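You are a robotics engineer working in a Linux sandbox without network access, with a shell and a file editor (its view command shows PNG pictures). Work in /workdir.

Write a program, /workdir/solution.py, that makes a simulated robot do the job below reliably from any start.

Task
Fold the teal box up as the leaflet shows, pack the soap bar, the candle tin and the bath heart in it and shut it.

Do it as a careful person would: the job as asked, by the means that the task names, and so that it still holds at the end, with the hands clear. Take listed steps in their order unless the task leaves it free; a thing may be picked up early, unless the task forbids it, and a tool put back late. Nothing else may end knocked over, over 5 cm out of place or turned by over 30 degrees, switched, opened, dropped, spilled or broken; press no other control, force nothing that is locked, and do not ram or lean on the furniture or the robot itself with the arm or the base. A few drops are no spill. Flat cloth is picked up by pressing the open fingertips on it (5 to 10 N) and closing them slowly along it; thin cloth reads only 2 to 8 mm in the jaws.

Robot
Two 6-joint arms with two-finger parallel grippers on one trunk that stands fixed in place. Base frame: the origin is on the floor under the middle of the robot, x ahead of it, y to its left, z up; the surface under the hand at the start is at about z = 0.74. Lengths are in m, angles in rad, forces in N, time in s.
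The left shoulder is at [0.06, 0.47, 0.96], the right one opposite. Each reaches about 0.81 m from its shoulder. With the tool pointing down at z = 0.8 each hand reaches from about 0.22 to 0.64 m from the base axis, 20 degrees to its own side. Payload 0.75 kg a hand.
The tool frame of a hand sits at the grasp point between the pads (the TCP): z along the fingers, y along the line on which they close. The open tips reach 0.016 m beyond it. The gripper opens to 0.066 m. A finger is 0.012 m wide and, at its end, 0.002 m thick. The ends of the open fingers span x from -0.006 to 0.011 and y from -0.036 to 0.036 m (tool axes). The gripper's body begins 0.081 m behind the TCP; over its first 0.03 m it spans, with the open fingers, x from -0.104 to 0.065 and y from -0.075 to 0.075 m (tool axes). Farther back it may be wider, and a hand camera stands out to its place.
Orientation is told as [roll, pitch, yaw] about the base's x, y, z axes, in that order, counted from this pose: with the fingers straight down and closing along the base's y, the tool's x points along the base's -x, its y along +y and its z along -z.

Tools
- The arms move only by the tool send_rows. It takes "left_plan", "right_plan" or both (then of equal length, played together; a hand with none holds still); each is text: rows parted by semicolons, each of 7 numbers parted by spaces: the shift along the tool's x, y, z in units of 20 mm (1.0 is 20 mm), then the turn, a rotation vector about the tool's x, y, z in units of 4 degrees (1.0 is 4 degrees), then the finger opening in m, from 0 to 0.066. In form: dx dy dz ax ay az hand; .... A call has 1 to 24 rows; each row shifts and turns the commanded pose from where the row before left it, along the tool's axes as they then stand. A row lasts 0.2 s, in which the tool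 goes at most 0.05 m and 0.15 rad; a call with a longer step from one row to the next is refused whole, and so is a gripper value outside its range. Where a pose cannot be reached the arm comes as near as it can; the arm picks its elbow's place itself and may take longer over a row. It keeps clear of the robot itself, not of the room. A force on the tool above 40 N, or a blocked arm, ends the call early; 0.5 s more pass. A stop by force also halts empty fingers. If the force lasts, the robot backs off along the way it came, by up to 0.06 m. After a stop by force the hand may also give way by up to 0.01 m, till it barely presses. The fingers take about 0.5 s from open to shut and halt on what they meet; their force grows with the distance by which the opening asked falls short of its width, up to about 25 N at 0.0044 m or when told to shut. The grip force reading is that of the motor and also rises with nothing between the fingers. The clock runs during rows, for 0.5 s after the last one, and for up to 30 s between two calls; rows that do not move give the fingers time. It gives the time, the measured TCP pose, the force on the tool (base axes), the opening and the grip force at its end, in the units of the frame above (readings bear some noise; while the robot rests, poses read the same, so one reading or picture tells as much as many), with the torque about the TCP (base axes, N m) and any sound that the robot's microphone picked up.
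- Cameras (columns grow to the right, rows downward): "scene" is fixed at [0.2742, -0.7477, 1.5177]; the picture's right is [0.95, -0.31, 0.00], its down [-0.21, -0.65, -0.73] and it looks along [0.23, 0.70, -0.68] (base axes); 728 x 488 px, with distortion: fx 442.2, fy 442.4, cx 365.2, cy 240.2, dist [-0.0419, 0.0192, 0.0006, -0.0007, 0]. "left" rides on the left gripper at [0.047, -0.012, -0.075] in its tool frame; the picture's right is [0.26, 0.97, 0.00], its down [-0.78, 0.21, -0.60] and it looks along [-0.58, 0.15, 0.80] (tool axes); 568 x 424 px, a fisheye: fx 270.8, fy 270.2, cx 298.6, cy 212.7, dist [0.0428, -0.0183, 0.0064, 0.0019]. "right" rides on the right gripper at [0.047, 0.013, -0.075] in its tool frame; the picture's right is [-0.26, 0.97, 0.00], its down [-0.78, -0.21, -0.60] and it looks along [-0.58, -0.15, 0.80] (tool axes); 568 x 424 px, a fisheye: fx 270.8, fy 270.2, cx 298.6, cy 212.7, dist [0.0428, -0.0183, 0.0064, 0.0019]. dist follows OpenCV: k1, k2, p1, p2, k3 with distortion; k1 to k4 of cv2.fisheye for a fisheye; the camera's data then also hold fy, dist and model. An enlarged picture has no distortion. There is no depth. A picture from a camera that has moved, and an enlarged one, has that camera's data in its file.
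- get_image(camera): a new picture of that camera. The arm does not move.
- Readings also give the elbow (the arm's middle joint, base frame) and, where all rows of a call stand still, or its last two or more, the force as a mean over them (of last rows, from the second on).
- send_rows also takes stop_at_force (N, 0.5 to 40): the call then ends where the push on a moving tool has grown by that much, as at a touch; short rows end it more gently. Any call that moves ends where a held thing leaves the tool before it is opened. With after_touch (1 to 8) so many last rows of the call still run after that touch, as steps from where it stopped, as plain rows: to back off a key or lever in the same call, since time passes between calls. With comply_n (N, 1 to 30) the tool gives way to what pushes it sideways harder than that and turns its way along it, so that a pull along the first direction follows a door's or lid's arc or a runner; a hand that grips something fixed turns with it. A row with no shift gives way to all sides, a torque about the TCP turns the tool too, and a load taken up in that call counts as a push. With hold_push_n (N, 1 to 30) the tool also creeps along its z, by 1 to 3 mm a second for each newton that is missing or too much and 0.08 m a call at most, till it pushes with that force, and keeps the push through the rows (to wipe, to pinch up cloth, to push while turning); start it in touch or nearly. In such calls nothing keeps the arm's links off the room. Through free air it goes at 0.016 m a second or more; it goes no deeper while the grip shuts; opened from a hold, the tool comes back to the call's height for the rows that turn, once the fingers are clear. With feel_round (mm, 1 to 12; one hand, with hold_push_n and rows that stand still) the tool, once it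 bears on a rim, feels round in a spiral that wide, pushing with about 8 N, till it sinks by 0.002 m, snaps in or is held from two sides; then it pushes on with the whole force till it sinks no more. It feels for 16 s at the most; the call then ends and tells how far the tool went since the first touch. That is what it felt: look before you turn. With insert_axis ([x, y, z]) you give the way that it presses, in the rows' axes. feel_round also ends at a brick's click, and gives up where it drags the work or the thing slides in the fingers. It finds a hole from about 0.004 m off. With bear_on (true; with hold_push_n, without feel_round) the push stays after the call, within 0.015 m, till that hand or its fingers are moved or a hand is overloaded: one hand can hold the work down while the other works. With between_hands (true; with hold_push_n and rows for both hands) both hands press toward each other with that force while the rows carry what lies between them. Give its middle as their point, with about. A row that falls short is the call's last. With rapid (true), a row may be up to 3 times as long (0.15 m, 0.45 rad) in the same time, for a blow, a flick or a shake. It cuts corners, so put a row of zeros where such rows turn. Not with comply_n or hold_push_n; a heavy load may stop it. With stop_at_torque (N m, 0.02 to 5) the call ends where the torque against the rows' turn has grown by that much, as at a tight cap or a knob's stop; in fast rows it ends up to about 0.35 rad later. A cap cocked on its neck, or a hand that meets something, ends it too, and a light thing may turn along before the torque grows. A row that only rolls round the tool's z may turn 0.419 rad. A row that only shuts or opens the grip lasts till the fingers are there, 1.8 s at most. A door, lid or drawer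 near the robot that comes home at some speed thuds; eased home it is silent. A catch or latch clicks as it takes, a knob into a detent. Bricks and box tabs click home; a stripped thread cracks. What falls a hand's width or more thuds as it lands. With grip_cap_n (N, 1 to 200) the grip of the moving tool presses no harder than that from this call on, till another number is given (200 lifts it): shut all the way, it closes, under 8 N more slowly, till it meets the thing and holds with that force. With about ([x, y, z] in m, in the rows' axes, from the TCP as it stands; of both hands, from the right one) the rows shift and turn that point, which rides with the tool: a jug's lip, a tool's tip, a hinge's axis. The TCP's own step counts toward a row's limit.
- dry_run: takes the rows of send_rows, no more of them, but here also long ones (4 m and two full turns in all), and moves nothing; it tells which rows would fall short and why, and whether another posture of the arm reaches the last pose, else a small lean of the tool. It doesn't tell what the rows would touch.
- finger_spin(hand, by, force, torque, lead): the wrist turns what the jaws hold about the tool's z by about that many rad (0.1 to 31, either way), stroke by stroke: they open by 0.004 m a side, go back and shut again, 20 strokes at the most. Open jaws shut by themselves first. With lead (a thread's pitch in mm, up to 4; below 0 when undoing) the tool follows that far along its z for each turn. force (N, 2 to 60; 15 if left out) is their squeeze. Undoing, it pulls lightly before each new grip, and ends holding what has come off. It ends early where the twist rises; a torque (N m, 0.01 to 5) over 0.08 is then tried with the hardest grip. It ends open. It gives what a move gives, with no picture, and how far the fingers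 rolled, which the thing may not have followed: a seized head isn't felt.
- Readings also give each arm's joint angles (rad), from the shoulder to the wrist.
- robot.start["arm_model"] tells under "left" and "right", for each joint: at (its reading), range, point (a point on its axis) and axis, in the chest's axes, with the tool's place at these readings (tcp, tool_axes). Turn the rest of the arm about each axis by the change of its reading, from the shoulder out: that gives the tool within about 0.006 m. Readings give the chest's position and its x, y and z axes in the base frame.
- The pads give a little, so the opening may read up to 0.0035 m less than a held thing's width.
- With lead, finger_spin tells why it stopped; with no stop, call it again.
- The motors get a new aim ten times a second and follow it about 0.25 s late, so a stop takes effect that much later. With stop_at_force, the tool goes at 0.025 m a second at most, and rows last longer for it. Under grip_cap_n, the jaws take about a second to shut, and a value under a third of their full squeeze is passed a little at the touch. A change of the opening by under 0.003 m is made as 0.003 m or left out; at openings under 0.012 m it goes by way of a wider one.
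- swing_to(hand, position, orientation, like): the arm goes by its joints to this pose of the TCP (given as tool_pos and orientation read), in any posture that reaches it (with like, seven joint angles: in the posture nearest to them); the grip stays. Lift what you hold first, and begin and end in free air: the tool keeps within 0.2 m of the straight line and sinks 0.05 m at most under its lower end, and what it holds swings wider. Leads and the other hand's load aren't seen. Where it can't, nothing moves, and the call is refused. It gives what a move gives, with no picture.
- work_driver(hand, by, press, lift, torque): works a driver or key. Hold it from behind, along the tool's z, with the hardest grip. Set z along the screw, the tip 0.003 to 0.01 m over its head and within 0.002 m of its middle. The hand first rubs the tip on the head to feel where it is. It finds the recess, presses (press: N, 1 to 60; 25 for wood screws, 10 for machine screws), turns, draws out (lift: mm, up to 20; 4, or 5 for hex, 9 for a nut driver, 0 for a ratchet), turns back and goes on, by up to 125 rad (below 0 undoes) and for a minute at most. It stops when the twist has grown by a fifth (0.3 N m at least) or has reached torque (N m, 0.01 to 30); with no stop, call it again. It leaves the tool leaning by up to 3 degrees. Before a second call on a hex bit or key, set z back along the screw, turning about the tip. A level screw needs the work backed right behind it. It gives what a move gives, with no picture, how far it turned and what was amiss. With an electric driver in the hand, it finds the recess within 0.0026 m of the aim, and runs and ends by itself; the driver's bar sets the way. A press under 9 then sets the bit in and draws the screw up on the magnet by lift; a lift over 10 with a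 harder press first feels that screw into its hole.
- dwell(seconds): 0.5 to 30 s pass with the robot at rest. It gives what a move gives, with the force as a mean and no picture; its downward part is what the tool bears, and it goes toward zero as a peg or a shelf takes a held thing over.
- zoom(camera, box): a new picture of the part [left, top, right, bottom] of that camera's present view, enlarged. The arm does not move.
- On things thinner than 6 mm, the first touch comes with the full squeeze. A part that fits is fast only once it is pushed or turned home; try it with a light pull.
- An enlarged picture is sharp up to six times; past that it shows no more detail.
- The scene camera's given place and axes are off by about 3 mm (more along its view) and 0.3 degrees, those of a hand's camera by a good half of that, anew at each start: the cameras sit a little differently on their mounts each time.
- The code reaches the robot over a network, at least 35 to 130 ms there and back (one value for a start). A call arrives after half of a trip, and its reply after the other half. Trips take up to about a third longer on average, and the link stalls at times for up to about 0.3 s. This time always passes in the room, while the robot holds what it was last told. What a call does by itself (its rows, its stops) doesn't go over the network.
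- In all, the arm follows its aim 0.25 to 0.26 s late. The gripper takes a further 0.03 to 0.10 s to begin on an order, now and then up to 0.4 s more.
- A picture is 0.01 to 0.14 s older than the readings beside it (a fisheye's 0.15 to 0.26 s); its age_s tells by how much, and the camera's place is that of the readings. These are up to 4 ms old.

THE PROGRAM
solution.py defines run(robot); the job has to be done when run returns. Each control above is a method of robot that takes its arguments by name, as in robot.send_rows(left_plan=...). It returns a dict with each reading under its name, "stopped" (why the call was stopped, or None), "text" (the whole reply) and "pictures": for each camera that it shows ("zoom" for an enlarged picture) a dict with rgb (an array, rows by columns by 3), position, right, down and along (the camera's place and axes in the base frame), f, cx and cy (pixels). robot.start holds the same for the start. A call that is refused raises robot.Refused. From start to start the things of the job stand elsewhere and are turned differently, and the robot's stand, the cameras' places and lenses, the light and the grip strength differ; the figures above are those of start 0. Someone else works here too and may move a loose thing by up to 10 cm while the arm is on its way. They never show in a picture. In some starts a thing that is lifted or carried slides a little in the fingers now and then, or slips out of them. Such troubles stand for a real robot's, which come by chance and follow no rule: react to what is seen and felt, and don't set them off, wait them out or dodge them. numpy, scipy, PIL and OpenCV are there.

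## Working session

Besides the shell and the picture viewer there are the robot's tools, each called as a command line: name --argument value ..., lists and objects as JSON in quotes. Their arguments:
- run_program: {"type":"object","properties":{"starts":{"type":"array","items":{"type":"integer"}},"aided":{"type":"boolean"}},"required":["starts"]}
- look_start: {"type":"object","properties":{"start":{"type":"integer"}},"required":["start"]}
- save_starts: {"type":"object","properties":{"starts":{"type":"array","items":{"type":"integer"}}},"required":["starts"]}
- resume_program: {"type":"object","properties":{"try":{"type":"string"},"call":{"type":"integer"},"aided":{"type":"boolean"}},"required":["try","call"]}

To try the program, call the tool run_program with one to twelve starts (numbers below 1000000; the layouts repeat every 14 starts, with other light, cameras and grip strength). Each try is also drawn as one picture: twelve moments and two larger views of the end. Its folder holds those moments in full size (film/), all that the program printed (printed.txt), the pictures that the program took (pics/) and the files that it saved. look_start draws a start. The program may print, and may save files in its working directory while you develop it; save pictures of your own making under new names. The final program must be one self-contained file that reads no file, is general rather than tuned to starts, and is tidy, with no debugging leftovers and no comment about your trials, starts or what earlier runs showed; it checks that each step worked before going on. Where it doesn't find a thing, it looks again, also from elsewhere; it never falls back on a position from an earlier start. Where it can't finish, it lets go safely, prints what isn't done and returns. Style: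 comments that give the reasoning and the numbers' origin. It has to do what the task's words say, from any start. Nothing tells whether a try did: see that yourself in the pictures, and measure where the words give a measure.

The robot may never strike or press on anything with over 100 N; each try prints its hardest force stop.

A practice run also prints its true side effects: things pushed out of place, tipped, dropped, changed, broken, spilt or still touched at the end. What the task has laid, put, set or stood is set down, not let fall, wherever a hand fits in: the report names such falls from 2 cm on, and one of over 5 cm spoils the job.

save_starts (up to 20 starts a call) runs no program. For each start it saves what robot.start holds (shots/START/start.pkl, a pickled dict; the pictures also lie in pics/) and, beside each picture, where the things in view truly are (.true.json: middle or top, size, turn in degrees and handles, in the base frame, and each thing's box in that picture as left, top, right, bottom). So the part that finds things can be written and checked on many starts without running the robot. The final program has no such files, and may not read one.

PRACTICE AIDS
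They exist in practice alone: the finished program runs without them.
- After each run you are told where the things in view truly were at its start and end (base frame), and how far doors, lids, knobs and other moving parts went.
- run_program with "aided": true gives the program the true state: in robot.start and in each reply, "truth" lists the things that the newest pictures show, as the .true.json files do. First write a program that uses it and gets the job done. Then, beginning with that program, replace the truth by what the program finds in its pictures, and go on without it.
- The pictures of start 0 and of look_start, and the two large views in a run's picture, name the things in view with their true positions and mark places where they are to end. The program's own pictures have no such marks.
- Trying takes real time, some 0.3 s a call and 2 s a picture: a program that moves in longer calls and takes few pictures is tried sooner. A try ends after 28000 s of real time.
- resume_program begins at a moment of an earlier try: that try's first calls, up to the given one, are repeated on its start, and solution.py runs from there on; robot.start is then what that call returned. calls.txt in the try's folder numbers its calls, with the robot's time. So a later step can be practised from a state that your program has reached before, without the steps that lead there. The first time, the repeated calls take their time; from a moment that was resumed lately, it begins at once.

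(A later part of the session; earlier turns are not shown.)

```bash
cd /workdir && cat src/cal.py src/plan.py src/dev.py
```

```text
import itertools
from scipy.optimize import least_squares
def flat_outline():
    _,P,O=outline_samples()
    covered=np.zeros(len(P),bool)
    for Q in POLY.values():
        c=(Q[:,:2]*1000).astype(np.float32)
        covered|=[cv2.pointPolygonTest(c,(float(p[0]),float(p[1])),False)>=0 for p in (P+O*0.006)*1000]
    return P[~covered]+[0,0,HALF],O[~covered]
FLAT_P,FLAT_O=flat_outline()
def find_edges(diff,lum,a,nn,rng):
    ss=np.arange(-rng-3,rng+3.1,0.5); D=sample(diff,a[:,None]+nn[:,None]*ss[None,:,None])
    ok=np.isfinite(D).all(1); D=np.nan_to_num(D)
    g=D[:,:-8]-D[:,8:]; k=np.clip(g.argmax(1),2,g.shape[1]-3)
    w=np.take_along_axis(D,k[:,None]+np.arange(-2,11),1); hi,lo=w[:,0],w[:,-1]
    fr=np.clip((w-lo[:,None])/np.maximum(hi-lo,1)[:,None],0,1)
    e=a+nn*(ss[k-2]+0.5*(fr.sum(1)-0.5))[:,None]
    beyond=np.nan_to_num(sample(lum,e[:,None]+nn[:,None]*np.arange(2,10)[None,:,None])).max(1)
    return e,ok&(hi-lo>18)&(beyond>80)&(lo<0.4*hi)
def image_normals(pic,cam,P,T,O):
    a=project(pic,P,cam); t=project(pic,P+T*0.001,cam)-a
    n=np.c_[t[:,1],-t[:,0]]; n/=np.linalg.norm(n,axis=1)[:,None]+1e-12
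    return a,n*np.sign(((project(pic,P+O*0.001,cam)-a)*n).sum(1))[:,None]
def locate_camera(pic,box,search=0.):
    """Camera pose from the flat blank's outline."""
    Rb=expv([0,0,box[2]]); t=np.r_[box[:2],TABLE+HALF]; P=FLAT_P@Rb.T+t; O=FLAT_O@Rb.T; T=np.cross([0,0,1.],O)
    c0,C0=pic['cam']; diff,lum=colour_maps(pic)
    cam=lambda x:(c0+x[:3],expv(x[3:])@C0)
    x=np.zeros(6)
    if search:
        teal=diff/(lum+15)>0.25; sign=cv2.GaussianBlur(teal.astype(np.float32)-((lum>70)&~teal),(0,0),4)
        A=np.vstack([P[::2]-O[::2]*0.008,P[::2]+O[::2]*0.008]); sg=np.repeat([1,-1],len(A)//2)
        grid=[np.r_[0,0,0,r] for r in itertools.product(np.radians(np.arange(-search,search+0.1,1.5)),repeat=3)]
        x=max(grid,key=lambda g:np.nansum(sample(sign,project(pic,A,cam(g)))*sg))
    for rng in (16,10,6,4,3):
        a,nn=image_normals(pic,cam(x),P,T,O); e,ok=find_edges(diff,lum,a,nn,rng)
        if ok.sum()<30: return None
        f=lambda x:np.r_[((project(pic,P[ok],cam(x))-e[ok])*nn[ok]).sum(1),x[:3]/0.02,x[3:]/0.1]
        r=least_squares(f,x,loss='cauchy',f_scale=max(0.5,rng/6)); x=r.x
    good=int((np.abs(r.fun[:-6])<0.6).sum())
    if good<0.85*ok.sum() or good<60: return None
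    c,C=cam(x); B=np.kron(np.eye(2),Rb.T)
    cov=B@np.linalg.inv(r.jac.T@r.jac)@B.T*0.6**2+np.diag([0.0005]*3+[0.0022]*3)**2*(pic['name']!='scene')
    return dict(name=pic['name'],q=pic.get('q'),lens=pic.get('lens'),nominal=cam_of(pic),c=Rb.T@(c-t),C=Rb.T@C,W=np.linalg.cholesky(np.linalg.inv(cov)).T,n=good)
def adjust(rig,sights,box):
    L,R=rig.arm['left'],rig.arm['right']
    sd=np.r_[np.tile(np.r_[np.radians([1.2,.5,.5,3,1.2,2.5]),.0015,.0015,.0025,[.003]*3],2),[.004]*3,[.005]*3]
    def f(x):
        Rb=expv([0,0,x[32]]); t=np.r_[x[30:32],TABLE+HALF]; out=[x[:30]/sd]
        for s in sights:
            if s['name']=='scene': c,C=s['nominal'][0]+x[24:27],expv(x[27:30])@s['nominal'][1]
            else:
                i=12*HANDS.index(s['name']); c,C=hand_camera(rig.arm[s['name']].kin.fk(s['q']+x[i:i+6]),s['lens'],x[i+6:i+12])
            out.append(s['W']@np.r_[Rb.T@(c-t)-s['c'],logv(Rb.T@C@s['C'].T)])
        return np.concatenate(out)
    r=least_squares(f,np.r_[L.off,L.mount,R.off,R.mount,rig.scene,box],loss='soft_l1',f_scale=2.,x_scale=np.r_[sd,.003,.003,.01],max_nfev=15); x=r.x
    L.off,L.mount,R.off,R.mount,rig.scene=x[:30].reshape(5,6).copy()
    return x[30:],np.sqrt((r.fun[30:].reshape(-1,6)**2).mean(1))
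from scipy.spatial.distance import cdist
UP=np.array([0,0,1.]); TIP=0.016; TIP_X=0.0035; OPEN=0.066
def axes(z,n,flip=None):
    """Tool rotation with the fingers along z, closing along +-n; the big camera block (-x) goes on top or to `flip`."""
    z=unit(z); y=unit(n-z*(n@z)); x=np.cross(y,z)
    if (x@(UP if flip is None else flip))>0: x,y=-x,-y
    return np.c_[x,y,z]
def jaws(n,down,lean,flip):
    """Tool rotation closing along n (y = flip*n), the fingers along `down` turned by `lean` degrees about n."""
    y=unit(n)*flip; z=expv(unit(n)*np.radians(lean))@unit(down-y*(y@down))
    return np.c_[np.cross(y,z),y,z]
def at_tip(P,R,w=0.,pad=None):
    """Pose that puts the middle of the finger ends at P; with pad, the end of the finger whose pad faces that way."""
    off=R@[TIP_X,0,TIP]
    if pad is not None: off=off-R[:,1]*np.sign(R[:,1]@pad)*w/2
    return np.asarray(P)-off,R,w
def tip_drop(R,pad=None):
    """How far the finger end's lowest corner lies under the point that at_tip places."""
    return 0.0052*abs(R[2,0])+0.0017*(abs(R[2,1]) if pad is None else max(0,R[2,1]*np.sign(R[:,1]@pad)))
def tip_of(a,pad=None):
    p,R=a.tool(); return p-at_tip(np.zeros(3),R,a.width,pad)[0]
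def pressing(pose,*forces):
    """The pose with the wrench (about the TCP) of forces given as (point, force)."""
    return tuple(pose[:3])+(sum(np.r_[F,np.cross(P-pose[0],F)] for P,F in forces),)
def raised(pose,d): return (pose[0]+(UP*d if np.isscalar(d) else d),)+tuple(pose[1:3])
BODY=np.array([[0,-55,-98,22],[0,-18,-98,22],[0,18,-98,22],[0,55,-98,22],[0,0,-140,44],[0,0,-190,38],[-80,0,-108,31],[-45,0,-115,22],[47,0,-80,18]])/1000
FINGER=np.array([[3,2,8,7],[3,5,-8,11],[2,9,-28,17],[1,13,-54,26]])/1000
def balls(h,path,wide=False):
    P=np.array([x[0] for x in path]); R=np.array([x[1] for x in path]); w=np.array([OPEN if wide else x[2] for x in path])
    q,E,W,D=posture(h,P,R); S=np.tile(np.vstack([FINGER,FINGER*[1,-1,1,1],BODY]),(len(P),1,1))
    S[:,:4,1]+=w[:,None]/2; S[:,4:8,1]-=w[:,None]/2
    C=P[:,None]+np.einsum('nij,nkj->nki',R,S[...,:3]); f=np.array([.17,.34,.5,.7])[None,:,None]
    return q,D,np.concatenate([C,W[:,None]*(1-f)+E[:,None]*f],1),np.r_[S[0,:,3],[0.036]*4]
def gap_to_panels(frames,C,r):
    best=np.full(C.shape[:-1],9.)
    for n,(t,R) in frames.items():
        X=(C-t)@R; lo,hi=POLY[n].min(0),POLY[n].max(0)
        best=np.minimum(best,np.linalg.norm(X-np.clip(X,lo,hi),axis=-1))
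    return (best-r).min()
def stand_gap(h,path):
    _,_,C,r=balls(h,path,True)
    return (np.hypot(np.maximum(C[...,0]-0.175,0),np.maximum(C[...,2]-0.833,0))-r).min()
def strain(h,path,frames=None,other=None,why=False,touch=()):
    """How awkward a path is: 0 with room to spare, 1 and more for each limit that it reaches."""
    q,D,C,r=balls(h,path); q=np.degrees(q); body=slice(8,None)
    s=dict(reach=(0.600-D.max())/0.025,bend=(q[:,4].min()-12)/14,wrist=(121-q[:,4].max())/10,roll=(170-np.abs(q[:,[3,5]]).max())/20,
           jump=(150-np.abs(np.diff(q,axis=0)).max(initial=0))/60,shoulder=(67-q[:,1].max())/8,table=((C[:,body,2]-r[body]).min()-TABLE-0.003)/0.015)
    s['stand']=(stand_gap(h,path)-0.010)/0.02
    if frames: s['box']=(gap_to_panels(frames,C[:,body],r[body])-0.003)/0.015
    standing={n:f for n,f in (frames or {}).items() if f[1][2,2]<0.95 and n not in touch}
    if standing: s['fingers']=(gap_to_panels(standing,C[:,:8],r[:8])+0.001)/0.008
    if other is not None:
        s['hand']=((np.linalg.norm(C[:,:,None,None]-other[0][None,None],axis=-1)-r[:,None,None]-other[1]).min()-0.012)/0.025
    if why: return {k:round(float(v),2) for k,v in s.items() if v<1}
    return sum(max(0,1-v)**2+5*(v<0) for v in s.values())
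def best_of(h,options,frames=None,other=None,tag='',touch=()):
    """options: (dislike, path, what); gives the one that is easiest for the arm."""
    cost=[o[0]+strain(h,o[1],frames,other,touch=touch) for o in options]; o=options[int(np.argmin(cost))]
    log('   plan',tag,h,o[2],'cost %.2f'%min(cost),strain(h,o[1],frames,other,True,touch))
    return o[1],o[2]
def best_pair(h,first,second,frames,tag='',touch=((),())):
    """One option for hand h and one for the other hand that keep clear of each other."""
    kept=[]
    for k,opts,t in ((h,first,touch[0]),(other(h),second,touch[1])):
        cost=np.array([o[0]+strain(k,o[1],frames,touch=t) for o in opts])
        kept.append([(cost[i],opts[i],balls(k,opts[i][1])[2:]) for i in np.argsort(cost)[:60]])
    A,B=kept; CB=np.array([b[2][0].reshape(-1,3) for b in B]); rb=np.tile(B[0][2][1],len(B[0][2][0])); best=(1e9,)
    for c,o,(C,r) in A:
        gap=(cdist(C.reshape(-1,3),CB.reshape(-1,3))-np.tile(r,len(C))[:,None]).min(0).reshape(len(B),-1)-rb
        room=(gap.min(1)-0.012)/0.025; total=c+np.array([b[0] for b in B])+np.maximum(0,1-room)**2+5*(room<0); i=total.argmin()
        if total[i]<best[0]: best=(total[i],o,B[i][1],room[i])
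    log('   plan',tag,h,best[1][2],strain(h,best[1][1],frames,None,True,touch[0]),'|',best[2][2],strain(other(h),best[2][1],frames,None,True,touch[1]),'room %.1f cost %.2f'%(best[3],best[0]))
    return best[1][2],best[2][2]
def other(h): return HANDS[1-HANDS.index(h)]
def heading(h,P): return np.degrees(np.arctan2(P[1]-(0.47 if h=='left' else -0.47),P[0]-0.06))
def pointing(h,P,leans=(0,10,20,30,40,50,58)):
    """Ways to point shut fingers at P: (heading, lean, roll), with how much each is disliked."""
    return [(lean/150+abs(roll)/1000,(round(heading(h,P))+dh,lean,roll)) for lean in leans for dh in ((-40,-20,0,20,40) if lean else (-30,0,30)) for roll in (0,90,-90,160,-160)]
def joint_line(arms,start,goal):
    """Waypoints for both hands from one pair of poses to another, straight in joint space."""
    q={h:posture(h,np.array([start[h][0],goal[h][0]]),np.array([start[h][1],goal[h][1]]))[0] for h in HANDS}
    n=int(max(np.abs(v[1]-v[0]).max() for v in q.values())/0.09)+1; way={}
    for h,(a,b) in q.items():
        still=np.abs(b-a).max()<1e-4
        way[h]=[(goal[h][:2] if still else arms[h].kin.fk(a+(b-a)*k/n))+(start[h][2]+(goal[h][2]-start[h][2])*k/n,) for k in range(1,n)]+[goal[h][:3]]
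    return way
def clearance(way,frames,moving=HANDS):
    """Least room (m) between the hands, and from each hand to the box, the table and the robot's stand."""
    B={h:balls(h,way[h])[2:] for h in HANDS}; (A,ra),(C,rc)=B.values()
    room=[(np.linalg.norm(A[:,:,None]-C[:,None],axis=-1)-ra[:,None]-rc).min()]
    room[0]-=0.012
    for h in moving:
        C,r=B[h]; room+=[gap_to_panels(frames,C,r),(C[...,2]-r).min()-TABLE,stand_gap(h,way[h])-0.008]
    return min(room)
class Box:
    def __init__(s,pose): s.pose=np.array(pose,float); s.ang={}
    def frames(s,**ang): return box_frames(*s.pose,{n:np.radians(v) for n,v in {**s.ang,**ang}.items()})
    def at(s,name,u,v,w=0,**ang):
        t,R=s.frames(**ang)[name]; return t+R@[u,v,w]/1000
    def hinge(s,name,where=0,**ang):
        """A point on the crease, `where` mm along it, and the parent's axes: outward, inner normal, along the crease."""
        par,at,ax,_=PANELS[name]; t,R=s.frames(**ang)[par]
        return t+R@(at+np.abs(ax)*where/1000),R@np.cross(UP,ax),R[:,2],R@np.abs(ax)
    def local(s,P): return expv([0,0,-s.pose[2]])@(P-np.r_[s.pose[:2],TABLE])*1000
import base64, sys, io
np.set_printoptions(precision=1,suppress=True,linewidth=220)
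NAMES={'teal box':'floor','teal box lid':'lid','teal box inner wall':'inner','teal box back wall':'back','teal box front wall':'front','teal box wall top':'top','teal box right side':'sideR','teal box left side':'sideL','teal box right lid wing':'wingR','teal box left lid wing':'wingL','teal box right front ear':'fearR','teal box left front ear':'fearL','teal box right back ear':'bearR','teal box left back ear':'bearL','teal box lid flap':'flap'}
LOG=[]
def log(*a):
    LOG.append(' '.join(str(x) for x in a))
    with open('log.txt','w') as f: f.write('\n'.join(LOG)+'\n')
def angles_of(T): return {NAMES[t['name']]:t['now'] for t in T or [] if 'now' in t and t['name'] in NAMES}
def truth_line(T):
    b=[t for t in T or [] if t['name']=='teal box']
    return (('box %s y%.0f t%s '%(b[0]['centre'],b[0]['yaw'],b[0]['tilt'])) if b else '')+' '.join('%s %.0f'%kv for kv in sorted(angles_of(T).items()) if abs(kv[1])>0.5)
def save_pic(pic,name): cv2.imwrite(name+'.jpg',pic['rgb'][...,::-1],[1,92])
def zoom_at(rig,P,half=0.08,cam='scene',ref=None):
    ref=ref or rig.ref
    a=project(ref,P,rig.camera(ref))[0]; d=np.linalg.norm(np.asarray(P)-rig.camera(ref)[0]); r=max(half*ref['f']/d,41)
    a=np.clip(a,[r*1.5,r],[728-r*1.5,488-r])
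    return rig.picture('scene',[a[0]-r*1.5,a[1]-r,a[0]+r*1.5,a[1]+r])
def checkpoint(name,rig,**k):
    rb=rig.robot; rig.robot=None
    d=dict(rig.__dict__); d['arm']={h:dict(a.__dict__,kin=dict(a.kin.__dict__)) for h,a in rig.arm.items()}
    d['ref']={k:v for k,v in rig.ref.items() if k!='rgb'}
    pickle.dump((d,k),open('cp_%s.pkl'%name,'wb')); rig.robot=rb; log('checkpoint',name,'call',rig.n)
def restore(robot):
    d,k=pickle.loads(base64.b64decode(STATE)); rig=Rig.__new__(Rig); rig.__dict__.update(d); rig.robot=robot; arms={}
    for h,v in d['arm'].items():
        a=Arm.__new__(Arm); a.load=np.zeros(6); a.__dict__.update(v); a.kin=Kin.__new__(Kin); a.kin.__dict__.update(v['kin']); arms[h]=a
    rig.arm=arms
    return rig,k
def truth_box(T):
    T={t['name']:t for t in T}; b=T['teal box']
    return np.r_[b['centre'][:2],np.radians(b['yaw'])]
def calibrate_dev(rig):
    box=truth_box(rig.robot.start['truth']); sights=[]
    rig.ref=rig.picture('scene')
    for k in ('scene','left','right'):
        s=locate_camera(rig.picture(k),box,6 if k!='scene' else 0)
        if s: sights.append(s)
    box,res=adjust(rig,sights,box)
    m=box[:2]+expv([0,0,box[2]])[:2,1]*0.05
    for i,(dx,dy,z,head,lean,roll) in enumerate([(-.04,.15,.9,40,10,0),(-.04,.15,.84,80,30,-50),(0,.13,.83,30,30,50),(-.06,.16,.84,60,5,-70),(-.02,.14,.82,70,20,70),(-.03,.14,.86,50,25,0)]):
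        rig.move(speed=0.15,rest=1,**{h:[([m[0]+dx,m[1]+s*dy,z],aim(-s*head,lean,s*roll))] for h,s in zip(HANDS,(1,-1))})
        for h in HANDS:
            s=locate_camera(rig.picture(h),box,3 if i<2 else 0)
            if s: sights.append(s)
        box,res=adjust(rig,sights,box)
    log('box',box[:2]*1000,np.degrees(box[2]),'res',res,[s['n'] for s in sights])
    for h,a in rig.arm.items(): log(h,'off',np.degrees(a.off),'mount',a.mount[:3]*1000,np.degrees(a.mount[3:]),'bias',np.degrees(a.bias))
    return box
def hand_zoom(rig,h,P=None,half=0.05):
    return rig.picture(h)
GAUGE=np.array([-0.0026,-0.0008])
FAKE=False
def note(job,tag,h,pad=None,*names):
    r=job.rig.call('dwell',seconds=0.5); a=job.arm[h]; A=angles_of(r['truth'])
    log('%-7s'%tag,'#%d'%job.rig.n,h[0],job.box.local(tip_of(a,pad)).round().astype(int),'F',a.force.round().astype(int),'w %.1f sq %.0f'%(a.width*1000,a.squeeze),*['%s %s'%(n,A.get(n)) for n in names])
def snap(job,P=None,half=0.17,name=None):
    save_pic(zoom_at(job.rig,job.box.at('floor',0,0,30) if P is None else P,half),name or 'p%03d'%job.rig.n)
def sense(job,**guess):
    old=dict(job.box.ang); job.box.ang.update(guess)
    if FAKE: return
    T=job.rig.call('get_image',camera='scene')['truth']; job.box.ang.update(angles_of(T)); N={NAMES[t['name']]:t for t in T if t['name'] in NAMES}
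    F=job.box.frames(); mid=lambda n:(POLY[n].min(0)+POLY[n].max(0))/2
    names=[n for n in N if not n.startswith('wing')]
    A=np.array([job.box.local(F[n][0]+F[n][1]@mid(n))[:2]/1000 for n in names]); Bt=np.array([N[n]['centre'][:2] for n in names])+GAUGE
    a,b=A-A.mean(0),Bt-Bt.mean(0); yaw=np.arctan2((a[:,0]*b[:,1]-a[:,1]*b[:,0]).sum(),(a*b).sum())
    job.box.pose=np.r_[Bt.mean(0)-expv([0,0,yaw])[:2,:2]@A.mean(0),yaw]
    log('sense',job.box.pose[:2]*1000,'%.1f'%np.degrees(yaw),*['%s %.0f'%(n,v) for n,v in job.box.ang.items() if abs(v-old.get(n,0))>1.5])
def resume(robot):
    rig,k=restore(robot); box=Box(k['box']); box.ang=k.get('ang',{}); return Job(rig,box)
def keep(job,name): checkpoint(name,job.rig,box=job.box.pose,ang=dict(job.box.ang))
```

```bash
cd /workdir && cat src/ops.py; ls exp; cat exp/f5.py; cat L; cat fake.py
```

```text
LENGTH=dict(side=50.3,wing=42.3,flap=42.,top=54.7,fear=58.5,bear=57.7,front=51.1,back=51.1,lid=173.)
LEANS=range(-45,46,5)
def length(name): return LENGTH[name.rstrip('LR')]/1000
class Job:
    def __init__(s,rig,box): s.rig=rig; s.box=box; s.arm=rig.arm
    def here(s,h): return s.arm[h].target()+(s.arm[h].grip,)
    def balls(s,h,path=None): return balls(h,path or [s.here(h)])[2:]
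    def lift(s,height=0.07,hands=HANDS):
        up={h:[raised(s.here(h),max(0,TABLE+height+TIP-s.here(h)[0][2]))] for h in hands}
        up={h:p for h,p in up.items() if p[0][0][2]>s.here(h)[0][2]+0.003}
        if up: s.rig.move(speed=0.15,learn=False,**up)
    def travel(s,**goals):
        now={h:s.here(h) for h in HANDS}; end={**now,**goals}; home={h:s.home(h) for h in HANDS}
        high=lambda p:raised(p,max(0,TABLE+0.13-p[0][2]))
        routes=[[end]]+[[{**now,h:end[h]},end] for h in goals if len(goals)>1]
        routes+=[[{**now,**{h:high(now[h]) for h in goals}},{**now,**{h:high(end[h]) for h in goals}},end]]
        free=[h for h in HANDS if not s.arm[h].load.any()]
        routes+=[[{**now,h:home[h]},{**end,h:home[h]},end] for h in free]+[[{**now,**{h:home[h] for h in free}},end]]
        frames=s.box.frames(); best=None
        for route in routes:
            legs=[]; at=now
            for stop in route:
                legs.append(joint_line(s.arm,at,stop)); at=stop
            room=min(clearance(leg,frames,free) for leg in legs)
            if best is None or room>best[0]+0.002: best=(room,legs)
            if room>=min(0.004,clearance({h:[end[h]] for h in HANDS},frames,free)-0.001,clearance({h:[now[h]] for h in HANDS},frames,free)-0.001): break
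        if best[0]<0 or len(best[1])>1: log('   travel',len(best[1]),'legs room %.0f'%(best[0]*1000))
        for leg in best[1]:
            moving={h:p for h,p in leg.items() if np.linalg.norm(p[-1][0]-s.here(h)[0])+np.linalg.norm(p[-1][1]-s.here(h)[1])+abs(p[-1][2]-s.here(h)[2])>0.001}
            if moving: s.rig.move(speed=0.22,turn=0.7,**moving)
    def home(s,h):
        k=1 if h=='left' else -1
        return np.array([0.33,0.27*k,0.93]),aim(-35*k,5),s.arm[h].grip
    def park(s,*hands):
        s.lift(0.09,hands); s.travel(**{h:s.home(h) for h in hands})
    def hold_pose(s,spot,way,force=22):
        R=aim(*way); Q=s.box.at(*spot,1.5)+UP*tip_drop(R)
        return pressing(at_tip(Q,R),(Q,-UP*force))
    def hold_options(s,h,spots):
        return [(c+0.1*k,[s.hold_pose(spot,way)],(spot,way)) for k,spot in enumerate(spots) for c,way in pointing(h,s.box.at(*spot))]
    def slide(s,goal,spots,force=8):
        h='left'; start=s.box.pose.copy(); turn=(goal[2]-start[2]+np.pi)%(2*np.pi)-np.pi; delta=np.r_[goal[:2]-start[:2],turn]
        def at(f,pick,force):
            s.box.pose=start+f*delta; p=s.hold_pose(*pick,force); s.box.pose=start; return p
        opts={k:[(c,[at(f,pick,0) for f in (0,1)],pick) for c,_,pick in s.hold_options(k,spots[k])] for k in HANDS}
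        pick=dict(zip(HANDS,best_pair('left',opts['left'],opts['right'],s.box.frames(),'slide')))
        s.travel(**{k:raised(at(0,pick[k],0),0.07) for k in HANDS})
        s.rig.move(**{k:[raised(at(0,pick[k],0),0.003)] for k in HANDS}); s.rig.move(**{k:[at(0,pick[k],force)] for k in HANDS})
        s.rig.move(speed=0.05,rest=1,**{k:[at(f,pick[k],force) for f in np.linspace(0.25,1,4)] for k in HANDS})
        for k in HANDS: note(s,'slid',k)
        s.let_up(*HANDS); s.box.pose=start+delta
    def pry(s,h,name,wheres,roll=36,cap=12,press=28):
        L=length(name); span=min(L+0.011,0.060); gape=min(OPEN,span+0.008)
        def G(o,out,lean,flip,a,z,w,wc=None,fi=0,fo=0):
            a=np.radians(a-3.0); n=-out*np.cos(a)-UP*np.sin(a); R=jaws(n,-UP,lean,flip)
            P=o+out*(L-span)+UP*(HALF+z+tip_drop(R,-n)); p=at_tip(P,R,w,-n)
            return pressing((p[0],R,w if wc is None else wc),(P,-UP*fi),(P-n*w,-UP*fo))
        opts=[]
        for k,where in enumerate(wheres):
            o,out,_,_=s.box.hinge(name,where); o[2]=TABLE+HALF
            opts+=[(abs(b)/20+0.1*k,[G(o,out,b,f,a,0,gape) for a in (0,roll/2,roll)],(where,b,f)) for b in LEANS for f in (1,-1)]
        _,(where,b,f)=best_of(h,opts,s.box.frames(),s.balls(other(h)),'pry '+name,(name,'inner'))
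        o,out,_,_=s.box.hinge(name,where); o[2]=TABLE+HALF; g=lambda *a,**k:G(o,out,b,f,*a,**k); a=s.arm[h]; mv=lambda p,**k:s.rig.move(**{h:p},**k)
        s.travel(**{h:g(0,0.07,gape)}); mv([g(0,0.006,gape)]); mv([g(0,0.003,gape)]); mv([g(0,0.002,gape)])
        mv([g(0,0,gape,fi=press-5,fo=3)],speed=0.02)
        mv([g(0,0,span,span-0.008,fi=press-5,fo=3)],cap=cap,rest=4)
        w=a.width; mv([g(x,0,w-0.002*x/roll,span-0.008,fi=press) for x in np.linspace(3,roll,8)],turn=0.25); note(s,'rolled',h,-out,name)
        held=a.squeeze>4
        w=a.width; mv([g(roll,0,w,span-0.008,fi=8),g(roll,0.002,w+0.003,fi=3),g(roll,0.02,gape),g(roll,0.07,gape)],speed=0.2,learn=False)
        return held
    def let_up(s,*hands):
        s.rig.move(speed=0.2,learn=False,**{h:[raised(s.arm[h].tool()+(s.arm[h].grip,),0.08)] for h in hands})
    def brace_pose(s,side,v,b,f,w=0.003,shift=0.,force=22):
        o,out,_,_=s.box.hinge(side,v); R=jaws(out,-UP,b,f); Q=o+out*shift+UP*(HALF+tip_drop(R))
        return pressing(at_tip(Q,R,w),(Q,-UP*force))
    def ear(s,h,name,top=165):
        side='side'+name[-1]; sg=1 if name[-1]=='R' else -1; end=1 if name[0]=='b' else -1; g=other(h)
        o,out,up,along=s.box.hinge(name,**{side:90}); o=o+UP*0.020
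        def arc(way,angles,force=6):
            R=aim(*way); path=[]
            for t in np.radians(angles):
                P=o+0.042*(out*np.cos(t)+up*np.sin(t)); push=(up*np.cos(t)-out*np.sin(t))*force*np.clip(t/1.2,0,1)
                path.append(pressing((P-R[:,0]*TIP_X,R,0.),(P,push)))
            return path
        a0=s.box.ang.get(name,0)-35; opts=[(c,arc(way,(a0,a0+50,30,90,150)),way) for c,way in pointing(h,o,(0,10,20,30))]
        braces=[(abs(b)/80+k*0.15,[s.brace_pose(side,-end*v,b,f,0.034)],(-end*v,b,f)) for k,v in enumerate((10,30,50)) for b in LEANS for f in (1,-1)]
        way,pick=best_pair(h,opts,braces,s.box.frames(),'ear '+name,((name,side),(side,)))
        path=arc(way,np.linspace(a0,top-16,14)); wide=s.brace_pose(side,*pick,0.034,0.,0)
        s.travel(**{h:raised(path[0],0.04),g:raised(wide,0.075)})
        s.rig.move(**{h:[path[0]],g:[raised(wide,0.004)]})
        s.rig.move(rest=2,cap=15,**{g:[raised(s.brace_pose(side,*pick,0.0),0.003)]})
        s.rig.move(**{g:[s.brace_pose(side,*pick,0.0)]}); note(s,'braced',g,None,side)
        s.rig.move(speed=0.07,rest=2,**{h:path}); note(s,'round',h,None,name,side)
        back=[x[:3] for x in arc(way,(top-40,95,60))]
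        s.rig.move(speed=0.12,learn=False,**{h:back+[raised(back[-1],0.05)]})
        s.rig.move(learn=False,cap=200,**{g:[raised(wide,0.004)]}); s.let_up(g)
    def sweep_path(s,name,where,b,f,angles,w=OPEN):
        o,out,up,_=s.box.hinge(name,where); L=length(name); R=jaws(out,-up,b,f); path=[]
        for th in angles:
            t=np.radians(th); d=out*np.cos(t)+up*np.sin(t); back=out*np.sin(t)-up*np.cos(t)
            if th<90:
                E=o+d*L+back*HALF; P=E-up*min(0.013-0.004*th/90,E[2]-TABLE-0.002-tip_drop(R))
            else: P=o+d*(L-0.009)+back*HALF+up*tip_drop(R)*np.sin(t-np.pi/2)
            path.append(pressing(at_tip(P,R,w,-out),(P,-back*(np.interp(th,[110,142,158],[5,11,20]) if 'side' in name else 5))))
        return path
    def sweep(s,h,name,wheres,spots,top=140):
        a0=s.box.ang.get(name,0); angles=np.r_[np.arange(a0,top-5,12),top]; out=s.box.hinge(name)[1]; g=other(h)
        opts=[(abs(b)/60+0.1*k,s.sweep_path(name,where,b,f,[a0-10,70,110,top]),(where,b,f)) for k,where in enumerate(wheres) for b in LEANS for f in (1,-1)]
        pick,held=best_pair(h,opts,s.hold_options(g,spots),s.box.frames(**{name:90}),'sweep '+name,((name,),()))
        path=s.sweep_path(name,*pick,angles); first=raised(path[0],out*0.008); hold=s.hold_pose(*held)
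        s.travel(**{h:raised(first,0.06),g:raised(hold,0.07)})
        s.rig.move(**{h:[first],g:[raised(hold,0.003)]}); s.rig.move(**{h:[first],g:[hold]})
        s.rig.move(speed=0.06,rest=2,**{h:path}); note(s,'swept',h,-out,name)
        if 'side' in name:
            o=s.box.hinge(name)[0]
            while top<160:
                d=tip_of(s.arm[h],-out)-o; got=np.degrees(np.arctan2(d[2],d@out))
                if got>148 or np.linalg.norm(s.arm[h].force)>28: break
                top+=3; s.rig.move(speed=0.03,rest=1,**{h:s.sweep_path(name,*pick,[top])})
            s.rig.call('dwell',seconds=4); note(s,'set %d'%top,h,-out,name)
        back=[x[:3] for x in s.sweep_path(name,*pick,[top-20,120,100,80])]
        s.rig.move(learn=False,**{h:back+[raised(back[-1],out*0.012),raised(back[-1],out*0.012+UP*0.04)]})
        s.let_up(g)
    def raise_path(s,where,b,f,points):
        o,out,up,_=s.box.hinge('front',where); lam=np.radians(35); n=-out*np.cos(lam)+up*np.sin(lam); R=jaws(n,-up,0,f); path=[]
        for d,z,force in points:
            P=o+out*d/1000+up*(z/1000-HALF+tip_drop(R,n))
            path.append(pressing(at_tip(P,R,OPEN,n),(P,-out*force)))
        return path
    def roll_path(s,where,b,f,angles):
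        o,out,up,_=s.box.hinge('front',where); path=[]
        for al in angles:
            a=np.radians(max(al,20)); lam=np.radians(np.interp(al,[60,90,120,150],[52,35,15,0])); r=np.interp(al,*RADIUS)
            e=-out*np.sin(a)+up*np.cos(a); m=out*np.cos(a)+up*np.sin(a); n=-out*np.cos(lam)+up*np.sin(lam)
            A=o+up*0.0511+0.0067*(-out*np.sin(a/2)+up*np.cos(a/2))+r*e+HALF*m
            if al<20: A=A+(out*0.085-up*0.022)*(20-al)/20
            w=0.044 if al<=60 else ((o-A)@out+HALF)/np.cos(lam); R=jaws(n,-up,b*np.clip((al-75)/75,0,1),f); p=at_tip(A,R,w,-n)
            push=np.interp(al,*PUSH)
            path.append(pressing((p[0],R,w-np.interp(al,[100,150],[0,0.003])),(A,-up*push-out*5*(al>0))))
        return path
    def across(s,ridge,way,force=0):
        R=aim(*way); ahead=unit(R[:,2]*[1,1,0])
        return pressing(at_tip(ridge+ahead*0.011,R),(ridge,-UP*force))
    def front(s,h):
        plough=[(119,1,0),(101,1,2),(97,12,3),(89,24,4),(45,27,6),(20,36,8),(1.5,42,9)]
        g=other(h); out=s.box.hinge('front')[1]; chain=('front','top','inner','fearL','fearR'); done=s.box.frames(front=90,top=90,inner=90)
        near=1 if s.box.frames()['floor'][1][0,0]<0 else -1; head=np.degrees(np.arctan2(out[1],out[0]))
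        whole=lambda *pick:s.raise_path(*pick,plough[::2])+s.roll_path(*pick,[0,60,120,180])
        opts=[(abs(b)/100+strain(h,whole(45*near,b,f),done,touch=chain),s.roll_path(45*near,b,f,[180]),(45*near,b,f)) for b in range(-30,31,5) for f in (1,-1)]
        tops=[(abs(dh)/100+(58-lean)/50,[s.across(s.box.at('floor',-u*near,-86,55),(head+dh,lean,0))],(-u*near,(head+dh,lean,0))) for u in (45,65) for dh in (-30,-15,0,15,30) for lean in (50,58)]
        pick,(u,way)=best_pair(h,opts,tops,done,'front',(chain,chain+('sideL','sideR')))
        _,held=best_of(g,s.hold_options(g,[('floor',45*near,v) for v in (40,55,20)]),done,s.balls(h,whole(*pick)),'hold')
        path=s.raise_path(*pick,plough); first=path[0][:3]; hold=s.hold_pose(*held)
        s.travel(**{h:raised(first,0.06),g:raised(hold,0.07)})
        s.rig.move(**{h:[first],g:[raised(hold,0.003)]}); s.rig.move(**{h:[first],g:[hold]})
        s.rig.move(speed=0.08,rest=1,**{h:path}); note(s,'raised',h,-out,'front','top','inner')
        back=[x[:3] for x in s.raise_path(*pick,[(25,40,0),(60,50,0),(100,75,0),(140,75,0)])]
        path=s.roll_path(*pick,[0,20,40,60,75,90,105,120,135,150,165,180])
        s.rig.move(learn=False,**{h:back+[raised(path[0],out*0.01+UP*0.03),path[0][:3]]}); note(s,'ready',h,out,'front','top','inner')
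        N=('front','top','inner'); heard=s.rig.clicks; s.rig.call('dwell',seconds=0.5)
        for part in (path[1:4],path[4:6],path[6:8],path[8:10]):
            s.rig.move(speed=0.05,cap=200,**{h:part}); note(s,'roll',h,out,*N)
        p=path[-1]; down=lambda w,F,d=0:pressing((p[0]-out*d-UP*0.003,p[1],w),(p[0],-UP*F))
        s.rig.move(rest=1,**{h:[down(0.026,5,0.008)]}); note(s,'low',h,out,*N)
        for _ in range(2):
            s.rig.move(rest=4,cap=200,**{h:[down(0.,2)]}); note(s,'pinch',h,out,*N)
            s.rig.move(rest=3,**{h:[down(0.,20)]}); note(s,'drag',h,out,*N)
            s.rig.move(rest=3,cap=8,**{h:[down(0.,10)]}); note(s,'ease',h,out,*N)
            if s.rig.clicks>heard: break
        s.box.ang.update(front=90,top=80,inner=100)
        if s.rig.clicks==heard:
            s.rig.move(**{h:[down(0.,4)]}); s.let_up(g)
            o=s.box.hinge('front',pick[0])[0]; ridge=s.box.at('floor',u,-88,55)+out*((tip_of(s.arm[h])-o)@out+0.0033)
            s.travel(**{g:raised(s.across(ridge,way),UP*0.025-out*0.05)}); s.rig.move(**{g:[raised(s.across(ridge,way),UP*0.012-out*0.02)]}); s.rig.move(**{g:[raised(s.across(ridge,way),0.008)]})
            for F in (8,16,25):
                s.rig.move(rest=2,**{g:[s.across(ridge,way,F)]}); note(s,'press %d'%F,g,None,*N)
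                if s.rig.clicks>heard: break
        s.rig.move(rest=3,cap=200,**{h:[(p[0],p[1],0.04)]}); note(s,'open',h,out,*N)
        s.let_up(h); s.let_up(g)
e1.py
e2.py
e3.py
e3b.py
e4.py
e5.py
e6.py
e7.py
e8.py
e9.py
f1.py
f2.py
f3.py
f4.py
f5.py
f6.py
f7.py
f8.py
RADIUS=([30,180],[0.022,0.036]); PUSH=([20,60,90,120,150,180],[0,6,13,13,8,6])
def run(robot):
    s=resume(robot); sense(s); s.front('left'); sense(s); s.park('left','right'); keep(s,'f')
#!/bin/bash
cd /workdir; cat $(ls -d runs/* | tail -1)/log.txt | cut -c1-${1:-230}
"""Kinematic stand-in for the robot: catches planning errors before a real run."""
import sys,os,runpy,pickle,base64,numpy as np,tempfile
G=runpy.run_path('solution.py'); S=G['run'].__globals__
start=pickle.load(open('shots/4/start.pkl','rb'))
class Fake:
    class Refused(Exception): pass
    def __init__(s):
        s.start=dict(start,truth=[]); s.t=0; s.w={}; s.cmd={}; s.q={}; s.kin={}; s.sag={}; s.low={}
        d=pickle.loads(base64.b64decode(S['STATE']))[0] if 'STATE' in S else None
        for h in S['HANDS']:
            k=s.kin[h]=S['Kin'](start,h)
            if d: a=d['arm'][h]; k.__dict__.update(a['kin']); s.cmd[h]=a['cmd']; s.q[h]=a['qc'].copy(); s.w[h]=a['grip']; s.sag[h]=a['bias'].copy()
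            else: s.cmd[h]=S['pose_of'](start,h); s.q[h]=k.q0.copy(); s.w[h]=0.066; s.sag[h]=np.zeros(6)
            s.low[h]=999
    def reply(s):
        r=dict(time=s.t,text='',stopped=None,truth=[])
        for h,k in s.kin.items():
            q=s.q[h]-s.sag[h]; p,R=k.fk(q)
            r.update({h+'_tool_pos':p,h+'_orientation':S['R2rpy'](R),h+'_joint angles':np.insert(q,2,0),h+'_gripper_width':s.w[h],h+'_contact_force':np.zeros(3),h+'_ft_torque':np.zeros(3),h+'_gripper_force':5.})
        return r
    def send_rows(s,**k):
        for h in s.kin:
            if h+'_plan' not in k: continue
            rows=np.array([[float(x) for x in r.split()] for r in k[h+'_plan'].split(';')]); assert len(rows)<=24
            for r in rows:
                p,R=s.cmd[h]; s.cmd[h]=(p+R@r[:3]*0.02,R@S['expv'](np.radians(r[3:6]*4))); s.w[h]=r[6]
                q,e=s.kin[h].ik(s.cmd[h],s.q[h])
                if e>0.002: print('SHORT',h,s.cmd[h][0]*1000,e)
                if np.abs(q-s.q[h]).max()>0.5: print('FAST',h,s.cmd[h][0]*1000,np.degrees(q-s.q[h]))
                s.q[h]=q; s.low[h]=min(s.low[h],abs(np.degrees(q[4])))
        s.t+=0.2*len(rows)+0.5; return s.reply()
    def dwell(s,seconds): s.t+=seconds; return s.reply()
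    def get_image(s,camera): return dict(s.reply(),pictures={camera:start['pictures'][camera]})
    def zoom(s,camera,box): return dict(s.reply(),pictures={'zoom':start['pictures'][camera]})
os.chdir(tempfile.mkdtemp()); f=Fake(); S['FAKE']=True; G['run'](f); print('fake ok: %.0f s, least wrist bend'%f.t,{h:round(v) for h,v in f.low.items()})
if len(sys.argv)>1: print(open('log.txt').read())
```

```bash
cd /workdir && ls runs/037_start4 runs/037_start4/film runs/037_start4/pics | head -60; cat sheet.py; cat exp/f6.py exp/f7.py exp/f8.py exp/f1.py; ls pics; cat runs/037_start4/printed.txt | tail -40
```

```text
runs/037_start4:
calls.txt
cp_f.pkl
film
film.png
log.txt
pics
printed.txt
solution.py

runs/037_start4/film:
00_475s.png
01_476s.png
02_476s.png
03_476s.png
04_476s.png
05_502s.png
06_502s.png
07_529s.png
08_529s.png
09_551s.png
10_551s.png
11_555s.png

runs/037_start4/pics:
316_scene.json
316_scene.png
317_scene.json
317_scene.png
364_scene.json
364_scene.png
import sys,glob,cv2,numpy as np
d=sys.argv[1] if sys.argv[1]!='-' else sorted(glob.glob('runs/*'))[-1]
fs=sum([sorted(glob.glob(d+'/'+p)) for p in sys.argv[4:]],[]); c=int(sys.argv[2]); w=int(sys.argv[3]); h=int(w*0.67)
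W=np.zeros((h*((len(fs)+c-1)//c),w*c,3),np.uint8)
for i,f in enumerate(fs):
    im=cv2.imread(f); k=min(w/im.shape[1],h/im.shape[0]); im=cv2.resize(im,None,fx=k,fy=k,interpolation=cv2.INTER_AREA)[:h,:w]
    im=(255*(im/255.)**0.7).astype(np.uint8)
    cv2.putText(im,f.split('/')[-1][:-4],(3,16),0,0.55,(0,0,255),2); W[i//c*h:i//c*h+im.shape[0],i%c*w:i%c*w+im.shape[1]]=im
cv2.imwrite('pics/s.png',W)
def run(robot):
    j=resume(robot); B=j.box; sense(j)
    for name,k in (('sideL',1),('sideR',-1)):
        j.sweep('right',name,[20,40],[('floor',45*k,-20),('floor',45*k,-50)],top=142); sense(j,**{name:94,'fear'+name[-1]:-43,'bear'+name[-1]:-43}); j.park('left','right')
    keep(j,'b')
    for h,n in (('right','bearL'),('right','bearR'),('left','fearL'),('left','fearR')):
        j.ear(h,n); sense(j,**{n:90}); j.park('left','right')
        if B.ang[n]<60: return
    keep(j,'c')
    for i in range(3):
        ok=j.pry('left','top',[0],roll=44); sense(j,inner=13)
        if ok: break
    keep(j,'d')
    j.front('left',[('floor',0,40),('floor',0,60),('floor',0,20)]); sense(j,front=90,top=90,inner=90); j.park('left','right'); snap(j)
    keep(j,'e')
def run(robot):
    s=resume(robot); B=s.box; sense(s); h,g='right','left'
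    for name,spots,tests in (('sideL',[('floor',45,-20),('floor',45,-50)],((142,2),(142,5),(142,10),(142,20))),('sideR',[('floor',-45,-20),('floor',-45,-50)],((115,30),(130,30)))):
        out=B.hinge(name)[1]; ears=['fear'+name[-1],'bear'+name[-1]]
        opts=[(abs(b)/60+0.1*k,s.sweep_path(name,where,b,f,[65,110,165]),(where,b,f)) for k,where in enumerate((20,40)) for b in LEANS for f in (1,-1)]
        pick,held=best_pair(h,opts,s.hold_options(g,spots),s.box.frames(**{name:90}),'sweep '+name,((name,),()))
        first=raised(s.sweep_path(name,*pick,[70])[0],out*0.008); hold=s.hold_pose(*held)
        s.travel(**{h:raised(first,0.06),g:raised(hold,0.07)})
        s.rig.move(**{h:[first],g:[raised(hold,0.003)]}); s.rig.move(**{h:[first],g:[hold]})
        for top,t in tests:
            s.rig.move(speed=0.06,**{h:s.sweep_path(name,*pick,np.linspace(70,top,6))}); s.rig.call('dwell',seconds=t); note(s,'held %d'%t,h,-out,name,*ears)
            s.rig.move(learn=False,**{h:[x[:3] for x in s.sweep_path(name,*pick,np.linspace(top-15,70,4))]+[first]}); note(s,'free',h,-out,name,*ears)
        s.rig.call('dwell',seconds=20); note(s,'later',h,-out,name,*ears)
        s.let_up(h,g); sense(s); s.park(h,g)
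def run(robot):
    s=resume(robot); B=s.box; h,g='left','right'; out=B.hinge('front')[1]; p=s.here(h); q=s.here(g); N=('front','top','inner')
    z=s.arm[h].tool()[0][2]; hi=(np.r_[p[0][:2],z]-out*0.008,p[1],0.028); p=raised(p,-0.004)
    s.rig.move(rest=3,cap=200,learn=False,**{h:[hi]}); note(s,'wide',h,out,*N)
    s.rig.move(rest=1,**{h:[pressing((p[0]-out*0.008,p[1],0.026),(p[0],-UP*5))]}); note(s,'low',h,out,*N)
    s.rig.move(rest=4,**{h:[(p[0],p[1],0.)]}); note(s,'pinch',h,out,*N)
    for F in (12,24):
        s.rig.move(rest=2,**{h:[pressing((p[0],p[1],0.),(p[0],-UP*F))]}); note(s,'down %d'%F,h,out,*N)
    s.rig.move(rest=2,cap=12,**{h:[pressing((p[0],p[1],0.),(p[0],-UP*4))]})
    q=raised(q,-0.008)
    for F in (8,16,25):
        s.rig.move(rest=2,**{g:[pressing(q,(at_tip(q[0],-q[1])[0],-UP*F))]}); note(s,'press %d'%F,g,None,*N)
    s.rig.move(rest=3,**{h:[(p[0],p[1],0.03)]}); note(s,'open',h,out,*N)
    s.rig.move(rest=2,**{g:[raised(q,0.015)]}); note(s,'free',h,out,*N)
    save_pic(s.rig.picture(g),'pr'); save_pic(s.rig.picture(h),'pl')
def run(robot):
    j=resume(robot); B=j.box; sense(j); j.park('left','right')
    j.pry('right','flap',[0,30,-30]); sense(j,flap=15)
    j.sweep('right','flap',[0],[B.at('back',0,120,1.5),B.at('floor',0,70,1.5)],top=172); sense(j,flap=80); snap(j,B.at('lid',0,280))
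    j.park('left','right')
    j.pry('right','wingL',[10,30]); sense(j,wingL=15)
    j.sweep('right','wingL',[0],[B.at('lid',50,160,1.5),B.at('back',50,120,1.5)],top=172); sense(j,wingL=80); snap(j,B.at('lid',0,280))
    j.park('left','right'); keep(j,'a')
f0left.png
f0right.png
f0scene.png
m0.png
m1.png
m2.png
o2.png
ortho.png
s.png
```

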